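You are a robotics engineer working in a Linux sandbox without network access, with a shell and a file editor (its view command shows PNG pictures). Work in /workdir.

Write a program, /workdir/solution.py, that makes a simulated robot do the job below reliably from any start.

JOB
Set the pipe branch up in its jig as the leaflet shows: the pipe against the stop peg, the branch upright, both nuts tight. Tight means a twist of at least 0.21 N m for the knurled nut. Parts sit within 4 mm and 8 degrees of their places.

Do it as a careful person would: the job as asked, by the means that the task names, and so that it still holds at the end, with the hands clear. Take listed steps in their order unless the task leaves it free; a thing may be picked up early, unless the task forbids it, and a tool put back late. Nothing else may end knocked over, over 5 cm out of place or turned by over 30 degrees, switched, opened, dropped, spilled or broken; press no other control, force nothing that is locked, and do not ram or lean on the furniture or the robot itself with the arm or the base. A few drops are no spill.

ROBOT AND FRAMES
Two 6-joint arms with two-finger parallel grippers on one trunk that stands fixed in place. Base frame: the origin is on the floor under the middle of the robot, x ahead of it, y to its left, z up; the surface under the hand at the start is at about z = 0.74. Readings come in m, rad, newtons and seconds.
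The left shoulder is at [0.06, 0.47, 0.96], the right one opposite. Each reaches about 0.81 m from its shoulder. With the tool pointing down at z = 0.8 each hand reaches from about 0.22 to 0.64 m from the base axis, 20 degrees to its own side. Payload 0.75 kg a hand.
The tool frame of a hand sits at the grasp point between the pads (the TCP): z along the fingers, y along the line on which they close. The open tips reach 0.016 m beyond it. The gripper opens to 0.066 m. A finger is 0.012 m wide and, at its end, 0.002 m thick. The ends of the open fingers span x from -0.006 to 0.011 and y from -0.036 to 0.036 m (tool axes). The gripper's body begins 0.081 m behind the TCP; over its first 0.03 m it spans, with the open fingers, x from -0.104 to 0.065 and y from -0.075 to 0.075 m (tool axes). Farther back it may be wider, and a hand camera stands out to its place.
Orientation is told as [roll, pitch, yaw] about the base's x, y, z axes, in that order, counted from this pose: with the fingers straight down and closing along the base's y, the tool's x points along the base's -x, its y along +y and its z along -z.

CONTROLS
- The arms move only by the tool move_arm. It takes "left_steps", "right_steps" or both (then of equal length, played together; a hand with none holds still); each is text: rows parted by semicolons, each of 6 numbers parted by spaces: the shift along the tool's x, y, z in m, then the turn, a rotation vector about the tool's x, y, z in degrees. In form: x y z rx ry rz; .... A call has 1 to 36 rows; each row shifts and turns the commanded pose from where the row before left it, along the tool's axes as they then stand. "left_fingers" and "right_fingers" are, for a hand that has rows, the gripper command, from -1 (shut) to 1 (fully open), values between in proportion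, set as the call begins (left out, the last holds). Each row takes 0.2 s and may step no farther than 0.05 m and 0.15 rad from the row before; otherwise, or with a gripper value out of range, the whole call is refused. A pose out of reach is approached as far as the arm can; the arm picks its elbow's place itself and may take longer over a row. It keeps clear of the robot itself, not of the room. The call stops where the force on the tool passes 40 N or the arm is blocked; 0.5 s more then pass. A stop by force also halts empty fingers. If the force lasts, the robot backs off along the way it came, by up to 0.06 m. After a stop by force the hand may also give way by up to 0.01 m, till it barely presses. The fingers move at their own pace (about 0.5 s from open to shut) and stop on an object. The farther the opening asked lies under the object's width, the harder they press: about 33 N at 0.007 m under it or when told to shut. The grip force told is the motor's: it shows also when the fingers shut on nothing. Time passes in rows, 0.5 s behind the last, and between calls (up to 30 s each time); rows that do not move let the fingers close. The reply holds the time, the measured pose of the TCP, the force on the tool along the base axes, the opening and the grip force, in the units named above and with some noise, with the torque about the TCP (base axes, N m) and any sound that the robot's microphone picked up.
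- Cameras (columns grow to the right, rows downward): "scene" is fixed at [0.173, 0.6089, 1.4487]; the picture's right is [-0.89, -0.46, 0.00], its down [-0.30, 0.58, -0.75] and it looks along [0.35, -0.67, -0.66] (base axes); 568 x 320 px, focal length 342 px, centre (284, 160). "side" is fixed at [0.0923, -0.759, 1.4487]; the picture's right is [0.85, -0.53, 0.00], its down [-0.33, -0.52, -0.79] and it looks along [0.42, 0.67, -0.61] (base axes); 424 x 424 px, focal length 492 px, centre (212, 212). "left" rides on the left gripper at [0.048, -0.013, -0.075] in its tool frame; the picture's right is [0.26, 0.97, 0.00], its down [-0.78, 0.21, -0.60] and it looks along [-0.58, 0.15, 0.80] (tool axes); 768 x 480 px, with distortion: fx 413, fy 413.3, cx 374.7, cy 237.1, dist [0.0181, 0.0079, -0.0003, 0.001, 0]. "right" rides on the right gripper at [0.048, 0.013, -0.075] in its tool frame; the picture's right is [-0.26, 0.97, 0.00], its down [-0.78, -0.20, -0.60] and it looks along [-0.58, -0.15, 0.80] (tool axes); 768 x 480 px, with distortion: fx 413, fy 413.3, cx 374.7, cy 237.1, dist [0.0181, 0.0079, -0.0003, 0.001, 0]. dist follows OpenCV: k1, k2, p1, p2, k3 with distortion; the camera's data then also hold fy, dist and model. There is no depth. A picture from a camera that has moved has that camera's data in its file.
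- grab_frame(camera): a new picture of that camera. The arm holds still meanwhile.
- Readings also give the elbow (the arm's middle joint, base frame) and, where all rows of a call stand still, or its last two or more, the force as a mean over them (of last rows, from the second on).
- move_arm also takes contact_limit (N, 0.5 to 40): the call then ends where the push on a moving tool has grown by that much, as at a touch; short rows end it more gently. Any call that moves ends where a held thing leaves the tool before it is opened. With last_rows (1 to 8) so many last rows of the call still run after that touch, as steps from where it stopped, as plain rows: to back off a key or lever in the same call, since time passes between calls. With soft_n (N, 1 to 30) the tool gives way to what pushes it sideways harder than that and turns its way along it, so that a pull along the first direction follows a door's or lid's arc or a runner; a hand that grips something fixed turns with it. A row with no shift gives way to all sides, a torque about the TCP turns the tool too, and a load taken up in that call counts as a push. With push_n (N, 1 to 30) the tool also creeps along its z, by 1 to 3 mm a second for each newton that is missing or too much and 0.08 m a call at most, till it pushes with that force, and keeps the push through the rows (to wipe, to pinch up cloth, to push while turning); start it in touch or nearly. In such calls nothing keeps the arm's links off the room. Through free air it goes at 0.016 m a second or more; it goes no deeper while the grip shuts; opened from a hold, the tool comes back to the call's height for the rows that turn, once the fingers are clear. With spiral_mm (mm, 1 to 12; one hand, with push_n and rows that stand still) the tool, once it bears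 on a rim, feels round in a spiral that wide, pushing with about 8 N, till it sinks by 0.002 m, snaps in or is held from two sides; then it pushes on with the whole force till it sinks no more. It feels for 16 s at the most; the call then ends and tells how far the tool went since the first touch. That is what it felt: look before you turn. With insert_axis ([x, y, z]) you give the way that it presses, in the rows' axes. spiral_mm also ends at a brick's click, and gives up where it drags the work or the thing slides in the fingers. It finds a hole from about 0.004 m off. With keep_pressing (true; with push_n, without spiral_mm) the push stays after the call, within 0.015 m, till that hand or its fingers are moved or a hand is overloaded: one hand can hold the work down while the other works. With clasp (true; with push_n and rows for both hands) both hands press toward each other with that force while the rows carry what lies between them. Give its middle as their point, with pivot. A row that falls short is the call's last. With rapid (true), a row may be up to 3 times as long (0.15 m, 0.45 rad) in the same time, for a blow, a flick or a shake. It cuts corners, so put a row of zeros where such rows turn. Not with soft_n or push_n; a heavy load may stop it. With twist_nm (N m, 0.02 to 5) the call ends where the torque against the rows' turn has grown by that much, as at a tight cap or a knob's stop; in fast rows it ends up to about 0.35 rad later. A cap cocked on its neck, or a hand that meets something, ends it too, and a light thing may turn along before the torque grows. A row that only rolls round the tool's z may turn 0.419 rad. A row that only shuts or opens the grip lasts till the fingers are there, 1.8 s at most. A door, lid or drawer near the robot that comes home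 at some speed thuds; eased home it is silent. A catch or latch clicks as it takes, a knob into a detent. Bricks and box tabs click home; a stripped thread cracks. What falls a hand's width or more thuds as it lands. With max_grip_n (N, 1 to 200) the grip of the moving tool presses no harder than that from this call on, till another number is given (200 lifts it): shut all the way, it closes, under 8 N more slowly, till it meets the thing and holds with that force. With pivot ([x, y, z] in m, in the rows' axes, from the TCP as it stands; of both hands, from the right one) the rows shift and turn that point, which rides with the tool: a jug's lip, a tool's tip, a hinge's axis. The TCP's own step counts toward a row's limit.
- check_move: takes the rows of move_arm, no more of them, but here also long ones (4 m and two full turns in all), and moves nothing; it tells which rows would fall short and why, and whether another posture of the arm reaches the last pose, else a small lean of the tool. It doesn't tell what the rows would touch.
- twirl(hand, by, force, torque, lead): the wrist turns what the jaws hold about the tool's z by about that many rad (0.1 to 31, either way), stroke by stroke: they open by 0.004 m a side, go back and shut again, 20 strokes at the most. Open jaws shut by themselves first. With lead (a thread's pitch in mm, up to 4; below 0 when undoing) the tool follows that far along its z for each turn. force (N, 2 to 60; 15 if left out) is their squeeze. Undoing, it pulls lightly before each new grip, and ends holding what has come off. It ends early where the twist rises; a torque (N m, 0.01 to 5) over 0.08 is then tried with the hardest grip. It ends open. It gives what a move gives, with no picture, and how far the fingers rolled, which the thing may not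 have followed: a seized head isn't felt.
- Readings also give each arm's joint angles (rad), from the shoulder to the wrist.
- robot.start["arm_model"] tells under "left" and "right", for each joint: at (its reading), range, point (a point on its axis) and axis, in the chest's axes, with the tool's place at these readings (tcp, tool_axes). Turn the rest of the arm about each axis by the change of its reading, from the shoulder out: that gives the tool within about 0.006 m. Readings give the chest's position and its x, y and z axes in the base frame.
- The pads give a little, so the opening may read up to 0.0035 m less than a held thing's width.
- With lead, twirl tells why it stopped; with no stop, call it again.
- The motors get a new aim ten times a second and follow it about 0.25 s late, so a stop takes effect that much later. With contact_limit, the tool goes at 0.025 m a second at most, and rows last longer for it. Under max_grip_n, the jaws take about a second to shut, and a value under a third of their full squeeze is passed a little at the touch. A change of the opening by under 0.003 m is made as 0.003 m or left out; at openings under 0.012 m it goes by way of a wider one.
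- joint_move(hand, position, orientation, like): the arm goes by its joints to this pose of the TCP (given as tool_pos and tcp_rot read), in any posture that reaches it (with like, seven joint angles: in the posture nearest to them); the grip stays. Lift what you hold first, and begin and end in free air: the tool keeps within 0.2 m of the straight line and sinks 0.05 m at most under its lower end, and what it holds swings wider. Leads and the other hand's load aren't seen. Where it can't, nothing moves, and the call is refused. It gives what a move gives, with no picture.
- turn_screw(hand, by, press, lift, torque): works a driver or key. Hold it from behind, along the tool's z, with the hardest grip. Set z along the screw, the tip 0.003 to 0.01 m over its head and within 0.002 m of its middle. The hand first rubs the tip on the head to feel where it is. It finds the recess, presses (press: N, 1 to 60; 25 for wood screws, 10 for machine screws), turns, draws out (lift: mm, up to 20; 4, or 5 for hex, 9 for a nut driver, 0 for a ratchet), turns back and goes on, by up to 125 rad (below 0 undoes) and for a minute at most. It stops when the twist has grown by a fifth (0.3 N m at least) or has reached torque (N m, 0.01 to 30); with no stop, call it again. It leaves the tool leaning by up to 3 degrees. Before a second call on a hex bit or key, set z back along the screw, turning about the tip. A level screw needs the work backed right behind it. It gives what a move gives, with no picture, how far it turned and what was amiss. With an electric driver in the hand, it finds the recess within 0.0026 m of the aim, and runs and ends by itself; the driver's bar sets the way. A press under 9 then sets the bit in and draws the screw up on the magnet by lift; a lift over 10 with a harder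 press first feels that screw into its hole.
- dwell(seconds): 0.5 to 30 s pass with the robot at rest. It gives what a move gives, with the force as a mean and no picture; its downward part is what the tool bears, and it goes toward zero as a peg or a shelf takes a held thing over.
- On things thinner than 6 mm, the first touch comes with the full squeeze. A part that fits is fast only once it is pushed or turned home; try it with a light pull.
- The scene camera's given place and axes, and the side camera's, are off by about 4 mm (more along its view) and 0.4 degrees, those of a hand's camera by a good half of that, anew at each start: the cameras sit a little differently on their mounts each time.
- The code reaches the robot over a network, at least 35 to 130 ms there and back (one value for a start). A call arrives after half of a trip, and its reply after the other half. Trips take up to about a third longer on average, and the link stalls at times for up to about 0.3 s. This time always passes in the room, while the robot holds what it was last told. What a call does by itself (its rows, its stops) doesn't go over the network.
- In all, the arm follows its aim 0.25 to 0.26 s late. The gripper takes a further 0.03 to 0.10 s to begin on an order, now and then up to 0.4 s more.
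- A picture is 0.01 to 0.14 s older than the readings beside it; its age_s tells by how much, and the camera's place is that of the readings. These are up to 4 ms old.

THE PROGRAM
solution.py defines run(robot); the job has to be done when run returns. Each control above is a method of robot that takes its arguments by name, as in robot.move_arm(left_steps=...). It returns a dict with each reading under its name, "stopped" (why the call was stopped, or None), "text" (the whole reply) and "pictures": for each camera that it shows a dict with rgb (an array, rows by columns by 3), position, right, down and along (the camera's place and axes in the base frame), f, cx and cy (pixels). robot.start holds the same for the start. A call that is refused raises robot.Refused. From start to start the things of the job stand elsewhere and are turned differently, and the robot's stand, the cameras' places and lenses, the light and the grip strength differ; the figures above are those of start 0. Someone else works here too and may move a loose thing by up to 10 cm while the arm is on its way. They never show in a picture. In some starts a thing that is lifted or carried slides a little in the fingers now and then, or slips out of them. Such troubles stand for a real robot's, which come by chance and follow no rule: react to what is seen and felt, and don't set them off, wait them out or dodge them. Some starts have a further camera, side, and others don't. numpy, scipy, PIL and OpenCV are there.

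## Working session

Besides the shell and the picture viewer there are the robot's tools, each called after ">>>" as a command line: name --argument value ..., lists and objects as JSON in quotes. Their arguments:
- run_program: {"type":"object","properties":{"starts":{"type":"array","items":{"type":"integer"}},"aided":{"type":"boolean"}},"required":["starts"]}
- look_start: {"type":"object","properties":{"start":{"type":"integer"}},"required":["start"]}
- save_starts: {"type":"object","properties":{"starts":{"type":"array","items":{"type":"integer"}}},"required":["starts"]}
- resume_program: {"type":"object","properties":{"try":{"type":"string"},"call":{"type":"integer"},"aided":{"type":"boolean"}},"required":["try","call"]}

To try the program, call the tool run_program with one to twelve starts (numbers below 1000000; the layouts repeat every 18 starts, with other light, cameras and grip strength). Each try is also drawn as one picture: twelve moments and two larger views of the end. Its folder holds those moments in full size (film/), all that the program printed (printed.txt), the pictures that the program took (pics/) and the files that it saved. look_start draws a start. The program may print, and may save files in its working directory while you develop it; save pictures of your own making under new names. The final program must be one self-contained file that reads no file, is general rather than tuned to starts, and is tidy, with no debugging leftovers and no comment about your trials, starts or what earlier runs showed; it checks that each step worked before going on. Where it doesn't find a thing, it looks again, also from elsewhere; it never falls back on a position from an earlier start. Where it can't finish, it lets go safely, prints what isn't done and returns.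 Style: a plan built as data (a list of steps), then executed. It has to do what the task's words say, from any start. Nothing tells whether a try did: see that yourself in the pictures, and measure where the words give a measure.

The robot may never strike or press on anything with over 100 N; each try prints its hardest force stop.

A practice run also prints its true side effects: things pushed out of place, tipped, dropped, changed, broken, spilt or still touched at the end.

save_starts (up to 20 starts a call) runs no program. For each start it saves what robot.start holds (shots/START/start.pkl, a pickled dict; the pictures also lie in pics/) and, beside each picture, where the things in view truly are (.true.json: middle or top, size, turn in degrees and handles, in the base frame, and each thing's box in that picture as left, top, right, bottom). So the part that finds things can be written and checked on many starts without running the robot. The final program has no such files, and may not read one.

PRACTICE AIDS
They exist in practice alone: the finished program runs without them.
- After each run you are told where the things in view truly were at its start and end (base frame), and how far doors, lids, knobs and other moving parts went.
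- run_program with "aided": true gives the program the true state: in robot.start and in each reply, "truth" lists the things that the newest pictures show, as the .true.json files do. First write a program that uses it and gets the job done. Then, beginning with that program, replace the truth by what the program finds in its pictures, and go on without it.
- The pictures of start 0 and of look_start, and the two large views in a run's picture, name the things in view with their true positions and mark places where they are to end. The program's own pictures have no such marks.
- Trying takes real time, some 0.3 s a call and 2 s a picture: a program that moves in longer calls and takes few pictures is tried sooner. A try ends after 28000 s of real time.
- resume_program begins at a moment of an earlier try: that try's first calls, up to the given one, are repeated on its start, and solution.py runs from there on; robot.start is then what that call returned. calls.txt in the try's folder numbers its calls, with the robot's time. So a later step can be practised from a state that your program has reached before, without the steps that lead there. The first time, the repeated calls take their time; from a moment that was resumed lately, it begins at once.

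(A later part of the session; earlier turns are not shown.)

View /workdir/v/a.png

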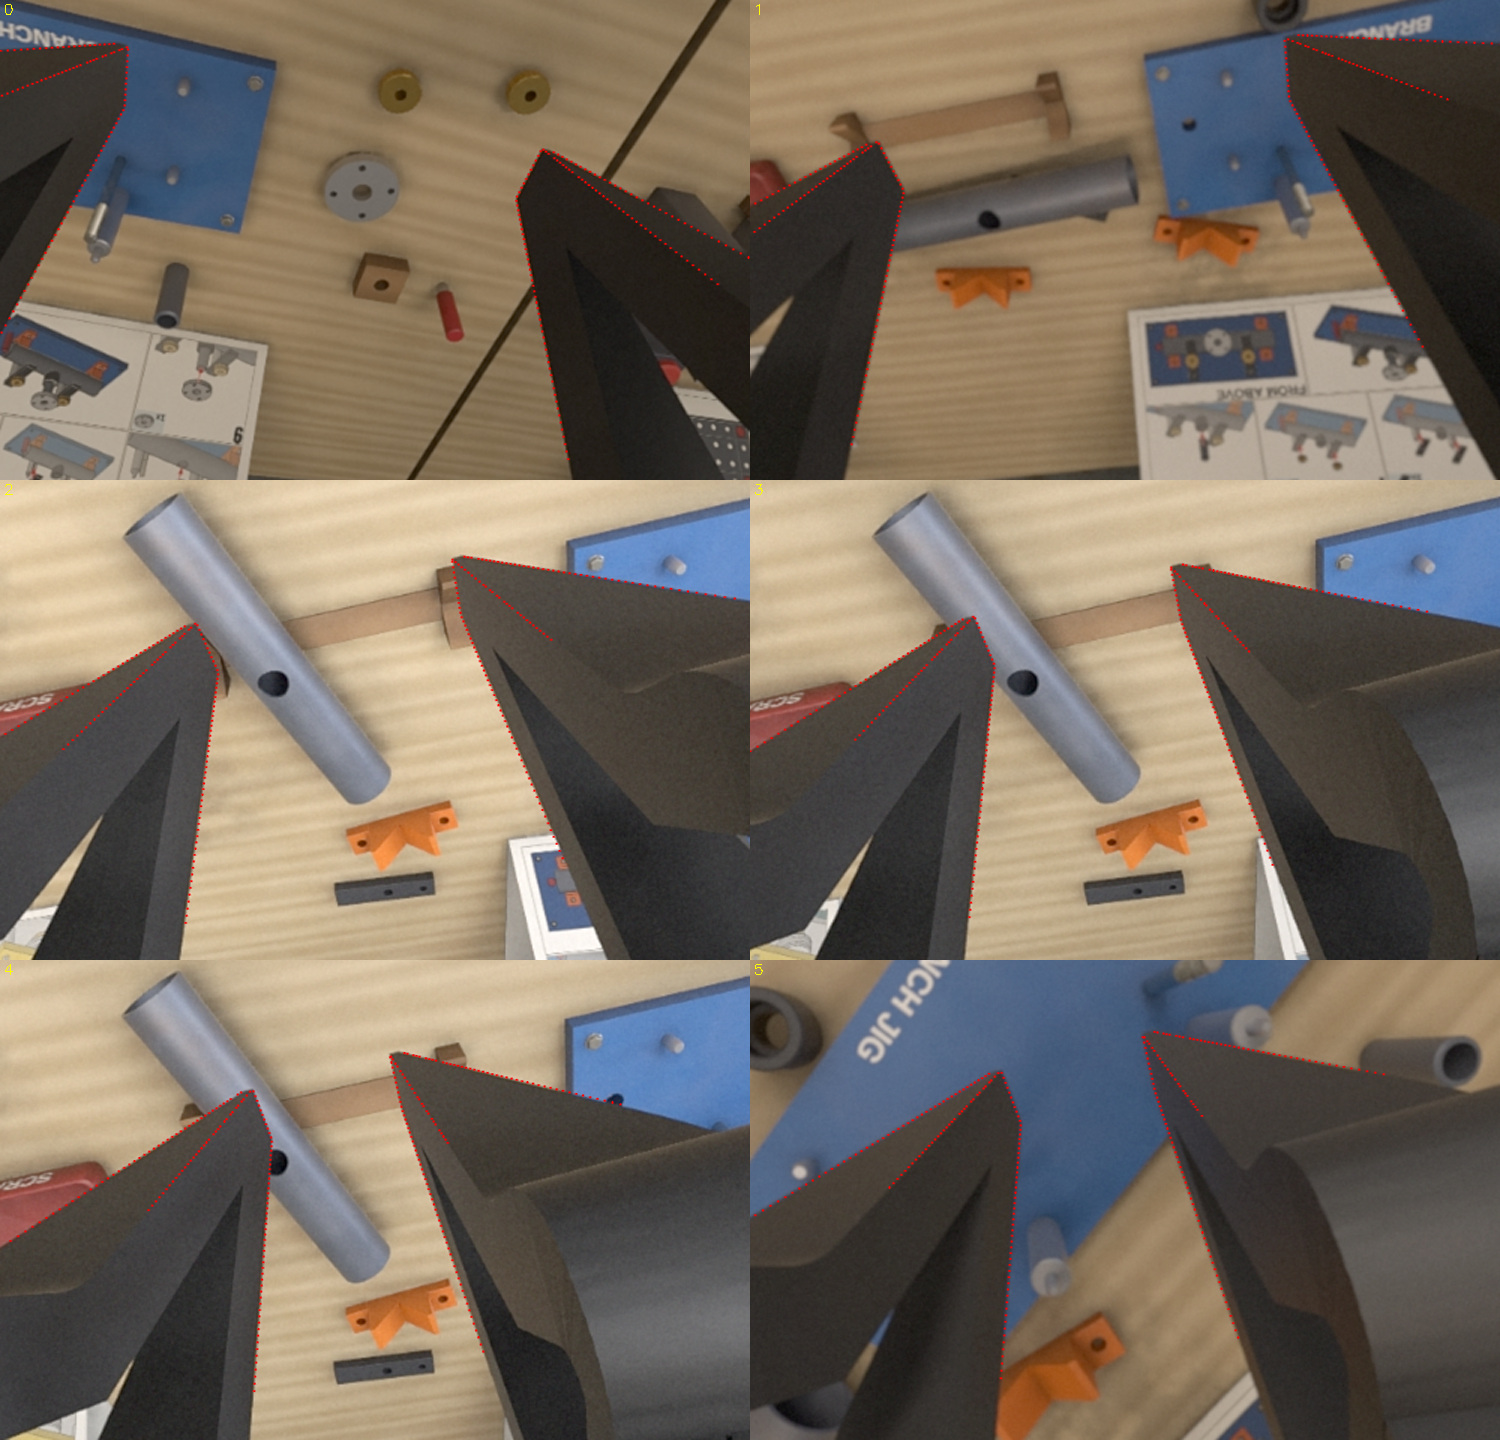

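```bash
cd /workdir && ls -la . src dev runs && cat src/00_head.py
```

```text
.:
total 44
drwxr-xr-x  9 agent agent 4096 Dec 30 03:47 .
drwxr-xr-x 22 root  root  4096 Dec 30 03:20 ..
drwxr-xr-x  2 agent agent 4096 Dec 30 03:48 dev
drwxr-xr-x  2 agent agent 4096 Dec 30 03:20 pics
drwxr-xr-x 17 agent agent 4096 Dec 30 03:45 runs
drwxr-xr-x 20 agent agent 4096 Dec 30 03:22 shots
-rw-r--r--  1 agent agent 3775 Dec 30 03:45 solution.py
drwxr-xr-x  2 agent agent 4096 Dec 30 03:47 src
drwxr-xr-x  3 agent agent 4096 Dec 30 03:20 start0
drwxr-xr-x  2 agent agent 4096 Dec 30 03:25 v

dev:
total 56
drwxr-xr-x 2 agent agent  4096 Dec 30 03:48 .
drwxr-xr-x 9 agent agent  4096 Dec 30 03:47 ..
-rw-r--r-- 1 agent agent 18492 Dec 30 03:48 built.py
-rw-r--r-- 1 agent agent  1287 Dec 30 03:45 e1.py
-rw-r--r-- 1 agent agent  1381 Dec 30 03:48 fitfinger.py
-rw-r--r-- 1 agent agent  1098 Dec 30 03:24 geo.py
-rw-r--r-- 1 agent agent  2488 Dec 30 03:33 kin.py
-rw-r--r-- 1 agent agent   873 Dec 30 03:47 lib.py
-rw-r--r-- 1 agent agent  1208 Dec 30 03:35 mont.py
-rw-r--r-- 1 agent agent  3009 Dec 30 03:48 shapefit.py

runs:
total 68
drwxr-xr-x 17 agent agent 4096 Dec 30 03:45 .
drwxr-xr-x  9 agent agent 4096 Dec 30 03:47 ..
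drwxr-xr-x  3 agent agent 4096 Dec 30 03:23 002_start1
drwxr-xr-x  4 agent agent 4096 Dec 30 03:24 003_start0
drwxr-xr-x  4 agent agent 4096 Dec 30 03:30 004_start0
drwxr-xr-x  4 agent agent 4096 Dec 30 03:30 004_start1
drwxr-xr-x  4 agent agent 4096 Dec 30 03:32 005_start0
drwxr-xr-x  4 agent agent 4096 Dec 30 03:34 006_start0
drwxr-xr-x  4 agent agent 4096 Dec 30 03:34 006_start2
drwxr-xr-x  4 agent agent 4096 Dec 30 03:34 006_start3
drwxr-xr-x  4 agent agent 4096 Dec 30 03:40 007_start12
drwxr-xr-x  4 agent agent 4096 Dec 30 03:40 007_start2
drwxr-xr-x  4 agent agent 4096 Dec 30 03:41 007_start8
drwxr-xr-x  4 agent agent 4096 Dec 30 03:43 008_start12
drwxr-xr-x  4 agent agent 4096 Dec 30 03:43 008_start8
drwxr-xr-x  4 agent agent 4096 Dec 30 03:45 009_start8
drwxr-xr-x  4 agent agent 4096 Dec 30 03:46 010_start8

src:
total 32
drwxr-xr-x 2 agent agent 4096 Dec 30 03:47 .
drwxr-xr-x 9 agent agent 4096 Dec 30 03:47 ..
-rw-r--r-- 1 agent agent 1991 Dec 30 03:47 00_head.py
-rw-r--r-- 1 agent agent 7398 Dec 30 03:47 10_shapes.py
-rw-r--r-- 1 agent agent 9103 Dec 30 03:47 30_vision.py
"""Set the pipe branch up in its jig.

Lengths are in metres (drawings in millimetres), angles in radians, poses are
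4 x 4 matrices in the base frame unless a name says otherwise.
"""
from dataclasses import dataclass, field
from itertools import product

import cv2
import numpy as np
from scipy.optimize import minimize
from scipy.spatial import ConvexHull
from scipy.spatial.transform import Rotation

MM = 0.001
DEG = np.pi / 180
UP = np.array([0.0, 0.0, 1.0])


# ---------------------------------------------------------------- poses

def pose(rot=None, pos=(0, 0, 0)):
    out = np.eye(4)
    if rot is not None:
        out[:3, :3] = rot
    out[:3, 3] = pos
    return out


def shift(x=0.0, y=0.0, z=0.0):
    return pose(pos=(x, y, z))


def turn(vector):
    return pose(cv2.Rodrigues(np.asarray(vector, float))[0])


def rot_x(angle):
    return turn((angle, 0, 0))


def rot_y(angle):
    return turn((0, angle, 0))


def rot_z(angle):
    return turn((0, 0, angle))


def inverse(a):
    return pose(a[:3, :3].T, -a[:3, :3].T @ a[:3, 3])


def carry(a, points):
    return np.asarray(points, float) @ a[:3, :3].T + a[:3, 3]


def nudge(step):
    """The pose of a small step: three shifts, then a rotation vector."""
    return shift(*step[:3]) @ turn(step[3:])


def step_of(a):
    return np.r_[a[:3, 3], Rotation.from_matrix(a[:3, :3]).as_rotvec()]


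def adjoint(a):
    """Takes a small step in the frame a to the same motion in a's parent frame."""
    out = np.zeros((6, 6))
    out[:3, :3] = out[3:, 3:] = a[:3, :3]
    out[:3, 3:] = np.cross(a[:3, 3], a[:3, :3].T).T
    return out


def unit(v):
    return v / np.maximum(np.linalg.norm(v, axis=-1, keepdims=True), 1e-12)


def wrap(angle, period=2 * np.pi):
    return (angle + period / 2) % period - period / 2


def lean(a):
    """How far the z axis of a pose leans from the vertical."""
    return np.arccos(np.clip(a[2, 2], -1, 1))


def heading(a):
    return np.arctan2(a[1, 0] - a[0, 1], a[0, 0] + a[1, 1])
```

```bash
cd /workdir && cat src/10_shapes.py src/30_vision.py
```

```text
# ---------------------------------------------------------------- solids

def polygon_distance(corners, points):
    """Signed distance of plane points from a polygon, below zero inside."""
    a, side = corners, np.roll(corners, -1, 0) - corners
    dx, dy = points[:, :1] - a[:, 0], points[:, 1:] - a[:, 1]
    t = np.clip((dx * side[:, 0] + dy * side[:, 1]) / (side ** 2).sum(1), 0, 1)
    gap = np.hypot(dx - t * side[:, 0], dy - t * side[:, 1]).min(1)
    crossed = ((dy >= 0) != (dy >= side[:, 1])) & ((dx * side[:, 1] < dy * side[:, 0]) == (side[:, 1] > 0))
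    return np.where(crossed.sum(1) % 2 == 1, -gap, gap)


def line_points(a, b):
    count = int(np.linalg.norm(b - a) / MM + 0.63) + 1
    return a + np.outer((np.arange(count) + 0.5) / count, b - a), np.tile(unit(b - a), (count, 1))


def loop_points(place, radius):
    """Points and tangents of the closed curve place(angle)."""
    count = int(2 * np.pi * radius / (0.7 * MM)) + 6
    angle = np.arange(count) * 2 * np.pi / count
    return place(angle), unit(place(angle + 0.01) - place(angle - 0.01))


def ring_points(radius, z):
    return loop_points(lambda a: np.c_[radius * np.cos(a), radius * np.sin(a), z + 0 * a], radius)


class Lathe:
    """A profile of (radius, height) corners, listed anticlockwise, turned about z."""

    def __init__(self, profile, at=np.eye(4), rings=None):
        self.profile, self.at = np.array(profile, float) * MM, at
        self.rings = range(len(profile)) if rings is None else rings
        radius, z = self.profile[:, 0].max(), self.profile[:, 1]
        self.box = np.array([[-radius, -radius, z.min()], [radius, radius, z.max()]])
        self.section = self.profile.copy()
        self.section[self.profile[:, 0] == 0, 0] = -radius

    def distance(self, p):
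        return polygon_distance(self.section, np.c_[np.hypot(p[:, 0], p[:, 1]), p[:, 2]])

    def creases(self):
        return [ring_points(*self.profile[k]) for k in self.rings if self.profile[k, 0] > 0]

    def outlines(self, eye):
        out = []
        for (r0, z0), (r1, z1) in zip(self.profile, np.roll(self.profile, -1, 0)):
            if z1 - z0 < 1.9 * MM or r0 == 0:
                continue
            cosine = (r0 + (r1 - r0) * (eye[2] - z0) / (z1 - z0)) / max(np.hypot(eye[0], eye[1]), 1e-9)
            if abs(cosine) < 0.95:
                for angle in np.arctan2(eye[1], eye[0]) + np.arccos(cosine) * np.array([-1, 1]):
                    way = np.array([np.cos(angle), np.sin(angle), 0])
                    out.append(line_points(r0 * way + z0 * UP, r1 * way + z1 * UP))
        return out


class Prism:
    """A polygon in x and z, drawn out along y to both sides."""

    def __init__(self, corners, thickness, at=np.eye(4)):
        self.corners, self.half, self.at = np.array(corners, float) * MM, thickness * MM / 2, at
        self.box = np.insert([self.corners.min(0), self.corners.max(0)], 1, [-self.half, self.half], axis=1)

    def distance(self, p):
        flat, deep = polygon_distance(self.corners, p[:, ::2]), np.abs(p[:, 1]) - self.half
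        return np.minimum(np.maximum(flat, deep), 0) + np.hypot(np.maximum(flat, 0), np.maximum(deep, 0))

    def creases(self):
        near, far = (np.insert(self.corners, 1, y, axis=1) for y in (-self.half, self.half))
        pairs = ((near, np.roll(near, -1, 0)), (far, np.roll(far, -1, 0)), (near, far))
        return [line_points(a, b) for starts, ends in pairs for a, b in zip(starts, ends)]

    def outlines(self, eye):
        return []


class Hull:
    """The convex hull of some corners; only the listed pairs of them count as edges."""

    def __init__(self, corners, edges=(), at=np.eye(4)):
        self.corners, self.edges, self.at = np.array(corners, float) * MM, edges, at
        self.faces = np.unique(ConvexHull(self.corners).equations.round(7), axis=0)
        self.box = np.array([self.corners.min(0), self.corners.max(0)])

    def distance(self, p):
        return (p @ self.faces[:, :3].T + self.faces[:, 3]).max(1)

    def creases(self):
        return [line_points(self.corners[a], self.corners[b]) for a, b in self.edges]

    def outlines(self, eye):
        return []


def at_mm(x=0.0, y=0.0, z=0.0):
    return shift(x * MM, y * MM, z * MM)


def rod(radius, low, high, at=np.eye(4), rings=None):
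    return Lathe([(0, low), (radius, low), (radius, high), (0, high)], at, rings)


def brick(x0, x1, y0, y1, z0, z1):
    return Prism([(x0, z0), (x1, z0), (x1, z1), (x0, z1)], y1 - y0, at_mm(y=(y0 + y1) / 2))


class Shape:
    """Solids less their bores, with the edges by which a camera knows them."""

    def __init__(self, solids, bores=(), curves=()):
        self.solids, self.bores = solids, bores
        self.creases = list(curves) + [(carry(s.at, p), t @ s.at[:3, :3].T)
                                       for s in (*solids, *bores) for p, t in s.creases()]
        corners = np.vstack([carry(s.at, list(product(*s.box.T))) for s in solids])
        self.box = np.array([corners.min(0), corners.max(0)])
        self.corners = np.array(list(product(*self.box.T)))
        self.middle = self.box.mean(0)
        self.radius = np.linalg.norm(self.box[1] - self.middle)

    def bored(self, p):
        """How deep points lie in a bore."""
        depth = np.full(len(p), -np.inf)
        for bore in self.bores:
            local = carry(inverse(bore.at), p)
            near = ((local > bore.box[0] - MM) & (local < bore.box[1] + MM)).all(1)
            if near.any():
                inside = bore.box[1, 0] - np.hypot(local[near, 0], local[near, 1])
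                depth[near] = np.maximum(depth[near], inside)
        return depth

    def distance(self, p):
        whole = np.min([s.distance(carry(inverse(s.at), p)) for s in self.solids], axis=0)
        return np.maximum(whole, self.bored(p))

    def edges(self, eye):
        """Points, tangents and the number of the edge that each belongs to."""
        edges = self.creases + [(carry(s.at, p), t @ s.at[:3, :3].T) for s in self.solids
                                for p, t in s.outlines(carry(inverse(s.at), eye))]
        number = np.concatenate([np.full(len(p), k) for k, (p, _) in enumerate(edges)])
        return np.vstack([p for p, _ in edges]), np.vstack([t for _, t in edges]), number

    def hides(self, points, eye):
        """Which points the shape hides from the eye."""
        hidden = np.zeros(len(points), bool)
        share = np.r_[0.01, 0.03, np.linspace(0.06, 0.97, 12)]
        for solid in self.solids:
            back = inverse(solid.at)
            start = carry(back, points)
            way = carry(back, eye) - start + 1e-12
            low, high = (solid.box[0] - start) / way, (solid.box[1] - start) / way
            enter = np.maximum(np.minimum(low, high).max(1), 0)
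            leave = np.minimum(np.maximum(low, high).min(1), 1)
            rays = np.flatnonzero((leave > enter + 0.002) & ~hidden)
            if len(rays):
                t = enter[rays, None] + (leave - enter)[rays, None] * share
                probe = (start[rays, None] + t[..., None] * way[rays, None]).reshape(-1, 3)
                inside = solid.distance(probe) < -0.12 * MM
                if self.bores and inside.any():
                    inside[inside] = self.bored(carry(solid.at, probe[inside])) < -0.12 * MM
                hidden[rays] = inside.reshape(t.shape).any(1)
        return hidden


# ---------------------------------------------------------------- pictures

class Picture:
    """One camera picture, with its lens."""

    def __init__(self, data):
        self.rgb = data["rgb"]
        self.size = np.array(self.rgb.shape[1::-1])
        self.focal = np.array([data["f"], data.get("fy", data["f"])])
        self.centre = np.array([data["cx"], data["cy"]])
        self.dist = np.array(data.get("dist", np.zeros(5)), float)
        axes = Rotation.from_matrix(np.array([data["right"], data["down"], data["along"]]).T)
        self.told = pose(axes.as_matrix(), data["position"])
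        tone = cv2.GaussianBlur(100 * np.sqrt((self.rgb.astype(np.float32) + 12) / 255), (0, 0), 0.8)
        self.slopes = [cv2.Sobel(tone, cv2.CV_32F, *d, scale=1 / 8) for d in ((1, 0), (0, 1))]
        self.grain = float(np.median(np.linalg.norm(self.slopes[0][::4, ::4], axis=2))) + 0.05

    def project(self, p):
        """Pixels of points in the camera's frame; far outside where they can't be seen."""
        depth = np.maximum(p[..., 2], 1e-4)
        x, y = p[..., 0] / depth, p[..., 1] / depth
        k1, k2, p1, p2, k3 = self.dist
        r2 = np.minimum(x * x + y * y, 3)
        gain = 1 + r2 * (k1 + r2 * (k2 + r2 * k3))
        u = x * gain + 2 * p1 * x * y + p2 * (r2 + 2 * x * x)
        v = y * gain + 2 * p2 * x * y + p1 * (r2 + 2 * y * y)
        return np.where(p[..., 2:] > 0.01, np.stack([u, v], -1) * self.focal + self.centre, -1e4)

    def shows(self, pixels, border=3):
        return ((pixels > border) & (pixels < self.size - 1 - border)).all(-1)

    def edge_strength(self, pixels, normals, offsets):
        """How clearly the picture has an edge across each normal, at these offsets along it."""
        across = along = 0
        tangents = normals[:, ::-1] * [1, -1]
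        for aside in (-1.3, 0, 1.3):
            at = (pixels + aside * tangents)[:, None] + offsets[:, None] * normals[:, None]
            gx, gy = (cv2.remap(s, at.astype(np.float32), None, cv2.INTER_LINEAR) for s in self.slopes)
            across = across + gx * normals[:, None, :1] + gy * normals[:, None, 1:]
            along = along + gx * tangents[:, None, :1] + gy * tangents[:, None, 1:]
        across, along = (np.linalg.norm(g, axis=2) / (3 * self.grain) for g in (across, along))
        return across, across ** 2 / (across ** 2 + 5 * along ** 2 + 1e-6)


@dataclass
class Trace:
    """The visible edge points of a shape in a picture."""
    points: np.ndarray
    pixels: np.ndarray
    normals: np.ndarray
    edge: np.ndarray
    slope: np.ndarray       # pixels along the normal for a small step of the shape in its own frame


def trace(picture, shape, seen_at, screens=(), spacing=4.0):
    """seen_at is the shape's pose in the camera's frame; screens are (shape, pose) that may hide it."""
    eye = inverse(seen_at)[:3, 3]
    points, tangents, edge = shape.edges(eye)
    pixels = picture.project(carry(seen_at, points))
    way = (picture.project(carry(seen_at, points + tangents * 1e-4)) - pixels) * 10
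    length = np.linalg.norm(way, axis=1)
    keep = picture.shows(pixels) & (length > 0.2)
    count = np.floor(np.cumsum(np.where(keep, length, 0)) / spacing)
    keep = np.flatnonzero(keep & (np.diff(count, prepend=-1) > 0))
    keep = keep[shape.bored(points[keep]) < 0.1 * MM]
    for screen, at in ((shape, seen_at), *screens):
        keep = keep[~screen.hides(carry(inverse(at) @ seen_at, points[keep]), inverse(at)[:3, 3])]
    points, pixels, normals = points[keep], pixels[keep], unit(way[keep])[:, ::-1] * [1, -1]
    moved = picture.project(carry(seen_at, points[:, None] + 1e-5 * np.eye(3))) - pixels[:, None]
    pull = (moved * normals[:, None]).sum(2) / 1e-5
    return Trace(points, pixels, normals, edge[keep], np.c_[pull, np.cross(points, pull)])


def edge_peaks(picture, traced, reach):
    """The likeliest edges along each normal: their offsets and how much each counts."""
    offsets = np.arange(-reach - 1, reach + 1.1, 0.5)
    strength, aligned = picture.edge_strength(traced.pixels, traced.normals, offsets)
    before, here, after = strength[:, :-4], strength[:, 2:-2], strength[:, 4:]
    peak = (here >= strength[:, 1:-3]) & (here > strength[:, 3:-1]) & (here > before) & (here > after)
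    offset = offsets[2:-2] + 0.5 * (before - after) / np.minimum(before + after - 2 * here, -1e-6)
    clear = np.maximum(here - 1, 0)
    weight = peak * aligned[:, 2:-2] * clear / (clear + 3)
    best = np.argsort(-weight, axis=1)[:, :min(6, 2 + reach // 3)]
    return np.take_along_axis(np.where(peak, offset, 0), best, 1), np.take_along_axis(weight, best, 1)


@dataclass
class Fit:
    """Where a shape lies in the camera's frame, and how well the picture tells it."""
    at: np.ndarray
    step: np.ndarray        # the step from the guess, in the shape's frame
    info: np.ndarray        # information from the picture about that step, ...
    pull: np.ndarray        # ... and info times the step that the picture alone would take
    support: float          # mean weight of the edges found under the shape's edge points
    count: int
    score: float


CLUTTER = 0.12


def settle(slope, offset, weight, share, starts, widths):
    """Draws trial steps (in standard deviations) onto the edges through ever narrower windows."""
    steps = starts
    for width in widths:
        miss = offset - (steps @ slope.T)[..., None]
        near = weight * np.exp(-0.5 * (miss / width) ** 2)
        total = near.sum(2)
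        aim = (near * offset).sum(2) / (total + 1e-9)
        trust = share * total / (total + CLUTTER) / width ** 2
        info = (slope.T * trust[:, None]) @ slope + np.eye(slope.shape[1])
        steps = np.linalg.solve(info, ((trust * aim) @ slope)[..., None])[..., 0]
    score = (share * np.log1p(total / CLUTTER)).sum(1) - 0.5 * (steps ** 2).sum(1)
    best = score.argmax()
    return steps[best], trust[best], aim[best], total[best], score[best]


def trial_steps(slope, offset, weight, share, start, reach):
    """The most promising of many steps along the directions that move the outline most."""
    _, sizes, ways = np.linalg.svd(slope / np.sqrt(len(slope)), full_matrices=False)
    ways = ways[:4][sizes[:4] > 0.8]
    if not len(ways):
        return start[None]
    draws = np.random.default_rng(0).normal(size=(min(40 * 5 ** len(ways), 3000), len(ways)))
    steps = start + 1.2 * draws @ ways
    some = np.arange(0, len(slope), 1 + len(slope) // 250)
    width = np.clip(sizes[0] / 5, 1.2, 3)
    grid = np.arange(-reach - 8, reach + 9)
    near = weight[some, None] * np.exp(-0.5 * ((grid[:, None] - offset[some, None]) / width) ** 2)
    table = (share[some, None] * len(slope) / len(some)) * np.log1p(near.max(2) / (2 * CLUTTER))
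    column = np.clip(np.rint(steps @ slope[some].T) - grid[0], 0, len(grid) - 1).astype(int)
    score = table[np.arange(len(some)), column].sum(1) - 0.5 * (steps ** 2).sum(1)
    return np.vstack([start, steps[np.argsort(-score)[:11]]])


def fit(picture, bodies, guess, spread, screens=(), rounds=3):
    """Fits a rigid group of bodies, each (shape, pose in the group), to the picture's edges.

    guess is the group's pose in the camera's frame and spread the covariance
    of the step that may be needed from there.
    """
    values, vectors = np.linalg.eigh(spread)
    root = (vectors * np.sqrt(np.maximum(values, 0)))[:, values > 1e-14]
    step = np.zeros(root.shape[1])
    for number in range(rounds):
        at = guess @ nudge(root @ step)
        traces = trace_group(picture, bodies, at, screens)
        if len(traces.edge) < 8:
            return Fit(guess, np.zeros(6), np.zeros((6, 6)), np.zeros(6), 0.0, 0, 0.0)
        slope = traces.slope @ root
        doubt = np.percentile(np.linalg.norm(slope, axis=1), 80)
        reach = int(np.clip(3 * doubt + 3, 4, (45, 8, 4)[min(number, 2)]))
        offset, weight = edge_peaks(picture, traces, reach)
        share = 1 / (1 + 0.08 * np.bincount(traces.edge)[traces.edge])
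        starts, widths = step[None], [1.0, 0.8, 0.7, 0.7]
        offset = offset + (slope @ step)[:, None]
        if number == 0:
            starts = trial_steps(slope, offset, weight, share, step, reach)
        if number < 2:
            widths = [w for w in (3.0, 2.4, 1.9, 1.5, 1.2) if w < doubt + 0.5 and w < reach / 4] + widths
        step, trust, aim, found, score = settle(slope, offset, weight, share, starts, widths)
    weighted = traces.slope.T * trust
    return Fit(guess @ nudge(root @ step), root @ step, weighted @ traces.slope, weighted @ aim,
               float(np.minimum(found, 1).mean()), len(found), float(score))


def trace_group(picture, bodies, at, screens=()):
    traces = []
    for k, (shape, place) in enumerate(bodies):
        others = [(s, at @ p) for j, (s, p) in enumerate(bodies) if j != k]
        t = trace(picture, shape, at @ place, (*screens, *others))
        traces.append((carry(place, t.points), t.pixels, t.normals, t.edge + 500 * k,
                       t.slope @ adjoint(inverse(place))))
    return Trace(*(np.concatenate(column) for column in zip(*traces)))
```

```bash
cd /workdir && cat dev/lib.py dev/shapefit.py dev/fitfinger.py dev/kin.py dev/geo.py dev/mont.py
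```

```text
import glob,pickle,json,sys,time
def load(upto='99'):
    code=''.join(open(f).read() for f in sorted(glob.glob('/workdir/src/*.py')) if f.split('/')[-1][:2]<=upto)
    open('/workdir/dev/built.py','w').write(code)
load()
sys.path.insert(0,'/workdir/dev')
from built import *
from mont import mont,zoom
np.set_printoptions(precision=2,suppress=True,linewidth=200)
def draw(pic,items,box=None,s=2,gamma=0.7):
    """items: list of (pixels,color)"""
    x0,y0,x1,y1=box or (0,0,*pic.size)
    x0=max(0,int(x0));y0=max(0,int(y0));x1=int(x1);y1=int(y1)
    c=cv2.resize(pic.rgb[y0:y1,x0:x1],None,fx=s,fy=s,interpolation=cv2.INTER_CUBIC)
    c=(255*(c/255.)**gamma).astype(np.uint8).copy()
    for px,col in items:
        for u,v in px:
            cv2.circle(c,(int(((u-x0+.5)*s-.5)*16),int(((v-y0+.5)*s-.5)*16)),int(16*(0.6 if s<3 else 1)),col,-1,cv2.LINE_AA,4)
    return c
from lib import *
from scipy.spatial import cKDTree
def shapefit(build,par,free,obs,spread,iters=6,psig=3.0,verbose=True,minsup=0.0):
    """build(par,arg)->Shape. obs: dicts pic,arg,group,guess,screens(optional). Groups share one pose step (in the shape frame)."""
    par=dict(par);groups=sorted({o['group'] for o in obs});G=len(groups);n=len(free)
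    steps={g:np.zeros(6) for g in groups};p0=np.array([par[k] for k in free],float)
    Pi=np.linalg.inv(spread)
    for g in groups:
        fs=[fit(o['pic'],[(build(par,o.get('arg')),np.eye(4))],o['guess'],spread,o.get('screens',())) for o in obs if o['group']==g]
        steps[g]=max(fs,key=lambda f:f.score).step
    for it in range(iters):
        H=np.zeros((n+6*G,n+6*G));b=np.zeros(n+6*G);cache={};sup=[]
        width=[2.5,1.8,1.3,1.0,0.8,0.7][min(it//2,5)]
        for o in obs:
            a=o.get('arg')
            if a not in cache: cache[a]=[build(par,a)]+[build({**par,k:par[k]+1e-4},a) for k in free]
            sh=cache[a];g=groups.index(o['group']);at=o['guess']@nudge(steps[o['group']])
            t=trace(o['pic'],sh[0],at,o.get('screens',()),spacing=3)
            o['at']=at;o['trace']=t
            if len(t.edge)<8: o['sup']=0;continue
            eye=inverse(at)[:3,3];P=sh[0].edges(eye)[0];idx=cKDTree(P).query(t.points)[1]
            cols=[]
            for s in sh[1:]:
                Q=s.edges(eye)[0]
                cols.append(((Q-P)[idx]*t.slope[:,:3]).sum(1)/1e-4 if len(Q)==len(P) else np.zeros(len(idx)))
            off,w=edge_peaks(o['pic'],t,8);near=w*np.exp(-.5*(off/width)**2);tot=near.sum(1);aim=(near*off).sum(1)/(tot+1e-9)
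            tr=tot/(tot+CLUTTER)/width**2/(1+0.08*np.bincount(t.edge)[t.edge])
            o['sup']=np.minimum(tot,1).mean();sup.append(o['sup']);o['aim']=aim;o['tot']=tot
            if o['sup']<minsup: continue
            J=np.c_[np.array(cols).T.reshape(len(idx),n),t.slope];ix=np.r_[np.arange(n),n+6*g+np.arange(6)].astype(int)
            H[np.ix_(ix,ix)]+=(J.T*tr)@J;b[ix]+=(J.T*tr)@aim
        cur=np.array([par[k] for k in free])
        H[:n,:n]+=np.eye(n)/psig**2;b[:n]+=(p0-cur)/psig**2
        for g,name in enumerate(groups):
            s=slice(n+6*g,n+6*g+6);H[s,s]+=Pi;b[s]-=Pi@steps[name]
        d=np.linalg.solve(H,b)
        for i,k in enumerate(free): par[k]+=d[i]
        for g,name in enumerate(groups): steps[name]=steps[name]+d[n+6*g:n+6*g+6]
    sd=np.sqrt(np.diag(np.linalg.inv(H))[:n])
    if verbose:
        print(' '.join(f'{k}={par[k]:.2f}({s:.2f})' for k,s in zip(free,sd)));print('support',np.array(sup))
    return par,steps
def cov(t,r): return np.diag(np.r_[np.broadcast_to(t,3)*MM,np.broadcast_to(r,3)*DEG]**2)
def toolpose(r,h): return pose(Rotation.from_euler('xyz',r[h+'_tcp_rot']).as_matrix()@np.diag([-1.,1,-1]),r[h+'_tool_pos'])
def mount(h):
    s=-1 if h=='left' else 1
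    R=Rotation.from_matrix(np.array([[-0.256*s,0.9667,0],[-0.7756,-0.2053*s,-0.597],[-0.577,-0.153*s,0.8022]]).T).as_matrix()
    return pose(R,(0.048,0.013*s,-0.075))
from shapefit import *
def build(p,w):
    S=[]
    for s in(1,-1):
        c=[(p['xa'],0,p['zt']),(p['xb'],0,p['zt']),(p['xa'],p['t'],p['zt']),(p['xb'],p['t'],p['zt']),
           (p['xc'],p['yc'],-25),(p['xc'],p['yo'],-25),(p['xd'],p['yd'],-25),(p['xd'],p['yo'],-25)]
        c=[(x,s*(y+w*500+p['y0']),z) for x,y,z in c]
        S.append(Hull(c,[(0,1),(0,4),(2,5),(1,6)]))
    return Shape(S)
par=dict(xa=6,xb=-4,zt=16,t=2,xc=14,yc=1,yo=14,xd=-14,yd=1,y0=0)
obs=[]
for i in range(18):
    s=pickle.load(open(f'/workdir/shots/{i}/start.pkl','rb'))
    for h in('left','right'):
        obs.append(dict(pic=Picture(s['pictures'][h]),arg=0.066,group=f'{i}{h}',guess=inverse(mount(h))))
for f,i in(('009_start8',8),('006_start0',0),('006_start2',2),('006_start3',3)):
    for l in pickle.load(open(f'/workdir/runs/{f}/log.pkl','rb'))[:32]:
        w=l[2][l[0]+'_gripper_width']
        if 0.02<w<0.06: obs.append(dict(pic=Picture(l[3]),arg=w,group=f'{i}{l[0]}',guess=inverse(mount(l[0]))))
par,steps=shapefit(build,par,list(par),obs,cov(2,0.3),iters=12)
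A=np.array([step_of(inverse(mount(g.lstrip('0123456789')))@nudge(v)@mount(g.lstrip('0123456789')))*[1000,1000,1000,57.3,57.3,57.3] for g,v in steps.items()])
print(A.mean(0),A.std(0));print(A[:10])
mont([draw(o['pic'],[(o['trace'].pixels,(255,0,0))],(150,80,650,400),1.5) for o in obs[:2]+obs[38:45:2]],2,'/workdir/v/a.png',1,1)
import numpy as np
from scipy.spatial.transform import Rotation as Rot
R0=np.diag([-1.,1,-1])
UPPER,BEND,FORE,HAND=0.30585,np.radians(11.227),0.3,0.1998
SIGN={'left':-1,'right':1}
SHOULDER={'left':np.array([.06,.47,.96]),'right':np.array([.06,-.47,.96])}
M=np.array([[0,0,1.],[0,1,0],[-1,0,0]])
def rx(a): c,s=np.cos(a),np.sin(a); return np.array([[1,0,0],[0,c,-s],[0,s,c]])
def ry(a): c,s=np.cos(a),np.sin(a); return np.array([[c,0,s],[0,1,0],[-s,0,c]])
def rz(a): c,s=np.cos(a),np.sin(a); return np.array([[c,-s,0],[s,c,0],[0,0,1]])
def T(R=np.eye(3),p=(0,0,0)):
    A=np.eye(4);A[:3,:3]=R;A[:3,3]=p;return A
def fk(h,q):
    s=SIGN[h];A=rz(s*q[0]);F=A@ry(q[1]+q[2]-np.pi/2)
    W=SHOULDER[h]+UPPER*(A@ry(q[1]+BEND)[:,2])+FORE*F[:,0]
    R=F@rx(s*q[3])@ry(q[4])@rx(s*q[5])@M
    return T(R,W+HAND*R[:,2])
def ik(h,P):
    s=SIGN[h];R=P[:3,:3];d=P[:3,3]-HAND*R[:,2]-SHOULDER[h]
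    r=np.hypot(d[0],d[1]);L=np.linalg.norm(d)
    c=(L*L-UPPER**2-FORE**2)/(2*UPPER*FORE)
    if abs(c)>1: return None
    e=np.arccos(c);a=np.arctan2(d[1],d[0])
    q1=np.arctan2(r,d[2])-np.arctan2(FORE*np.sin(e),UPPER+FORE*c)-BEND;q2=e+BEND
    N=(rz(a)@ry(q1+q2-np.pi/2)).T@R@M.T
    return np.array([s*a,q1,q2,s*np.arctan2(N[1,0],-N[2,0]),np.arccos(np.clip(N[0,0],-1,1)),s*np.arctan2(N[0,1],N[0,2])])
def pose(r,h): return T(Rot.from_euler('xyz',r[h+'_tcp_rot']).as_matrix()@R0,r[h+'_tool_pos'])
def joints(r,h): return np.delete(np.array(r[h+'_joint angles']),2)
def rows(A,B,step=0.04,ang=0.13,n=None):
    p,R,p1,R1=A[:3,3],A[:3,:3],B[:3,3],B[:3,:3]
    rv=Rot.from_matrix(R.T@R1).as_rotvec()
    n=n or max(1,int(np.ceil(max(np.linalg.norm(p1-p)/step,np.linalg.norm(rv)/ang))))
    out=[];Rk=R
    for k in range(n):
        d=Rk.T@(p1-p)/n
        out.append(' '.join('%.6f'%v for v in list(d)+list(np.degrees(rv/n))))
        Rk=Rk@Rot.from_rotvec(rv/n).as_matrix()
    return '; '.join(out)
def E(p,r=0,pi=0,y=0): return T(Rot.from_euler('xyz',[r,pi,y],degrees=True).as_matrix()@R0,p)
LIM=np.array([[-3.054,3.054],[-1.815,1.2217],[0.035,3.1],[-3.054,3.054],[-1.83,2.199],[-3.054,3.054]])
def okq(q,m=0.1): return q is not None and q[2]>0.5 and np.all(q>LIM[:,0]+m) and np.all(q<LIM[:,1]-m) and q[4]>0.25
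def jrows(h,A,B,step=0.045,ang=0.14):
    qa,qb=ik(h,A),ik(h,B)
    for n in range(1,200):
        P=[fk(h,qa+(qb-qa)*k/n) for k in range(n+1)]
        if all(np.linalg.norm((a-b)[:3,3])<step and Rot.from_matrix(a[:3,:3].T@b[:3,:3]).magnitude()<ang for a,b in zip(P,P[1:])): break
    return P
import numpy as np, cv2, json, pickle
from scipy.spatial.transform import Rotation as Rot
def loadcam(path):
    c=json.load(open(path.replace('.png','.json')))
    c={k:(np.array(v) if isinstance(v,list) else v) for k,v in c.items()}
    c['rgb']=cv2.imread(path)[:,:,::-1].copy()
    return c
def K(c): return np.array([[c['f'],0,c['cx']],[0,c.get('fy',c['f']),c['cy']],[0,0,1]])
def D(c): return np.array(c.get('dist',np.zeros(5)),float)
def Rc(c): return np.array([c['right'],c['down'],c['along']]).T
def ray(c,uv):
    p=cv2.undistortPoints(np.array(uv,float).reshape(-1,1,2),K(c),D(c)).reshape(-1,2)
    return np.c_[p,np.ones(len(p))]@Rc(c).T
def onplane(c,uv,z):
    r=ray(c,uv); return c['position']+r*((z-c['position'][2])/r[:,2:3])
def proj(c,P):
    Q=(np.array(P,float).reshape(-1,3)-c['position'])@Rc(c)
    return cv2.projectPoints(Q,np.zeros(3),np.zeros(3),K(c),D(c))[0].reshape(-1,2)
def tri(obs):
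    A=np.zeros((3,3));b=np.zeros(3)
    for c,uv in obs:
        r=ray(c,uv)[0];r/=np.linalg.norm(r);M=np.eye(3)-np.outer(r,r);A+=M;b+=M@c['position']
    return np.linalg.solve(A,b)
import cv2,numpy as np
def mont(ims,cols,out,scale=0.5,gamma=0.7,labels=None):
    ims=[cv2.resize(i,None,fx=scale,fy=scale,interpolation=cv2.INTER_AREA if scale<1 else cv2.INTER_CUBIC) for i in ims]
    H=max(i.shape[0] for i in ims);W=max(i.shape[1] for i in ims)
    o=np.zeros((H*((len(ims)+cols-1)//cols),W*cols,3),np.uint8)
    for k,i in enumerate(ims):
        i=(255*(i/255.)**gamma).astype(np.uint8).copy()
        cv2.putText(i,str(labels[k] if labels else k),(3,14),0,0.5,(255,255,0),1)
        o[k//cols*H:k//cols*H+i.shape[0],k%cols*W:k%cols*W+i.shape[1]]=i
    cv2.imwrite(out,o[:,:,::-1])
def zoom(im,x0,y0,x1,y1,s,out=None,gamma=0.7,grid=20):
    c=cv2.resize(im[y0:y1,x0:x1],None,fx=s,fy=s,interpolation=cv2.INTER_CUBIC)
    c=(255*(c/255.)**gamma).astype(np.uint8).copy()
    if grid:
        for x in range((x0//grid+1)*grid,x1,grid):
            X=int((x-x0+.5)*s-.5);cv2.line(c,(X,0),(X,6),(255,255,0),1);cv2.putText(c,str(x),(X-12,18),0,0.35,(255,255,0),1)
        for y in range((y0//grid+1)*grid,y1,grid):
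            Y=int((y-y0+.5)*s-.5);cv2.line(c,(0,Y),(6,Y),(255,255,0),1);cv2.putText(c,str(y),(8,Y+4),0,0.35,(255,255,0),1)
    if out: cv2.imwrite(out,c[:,:,::-1])
    return c
```

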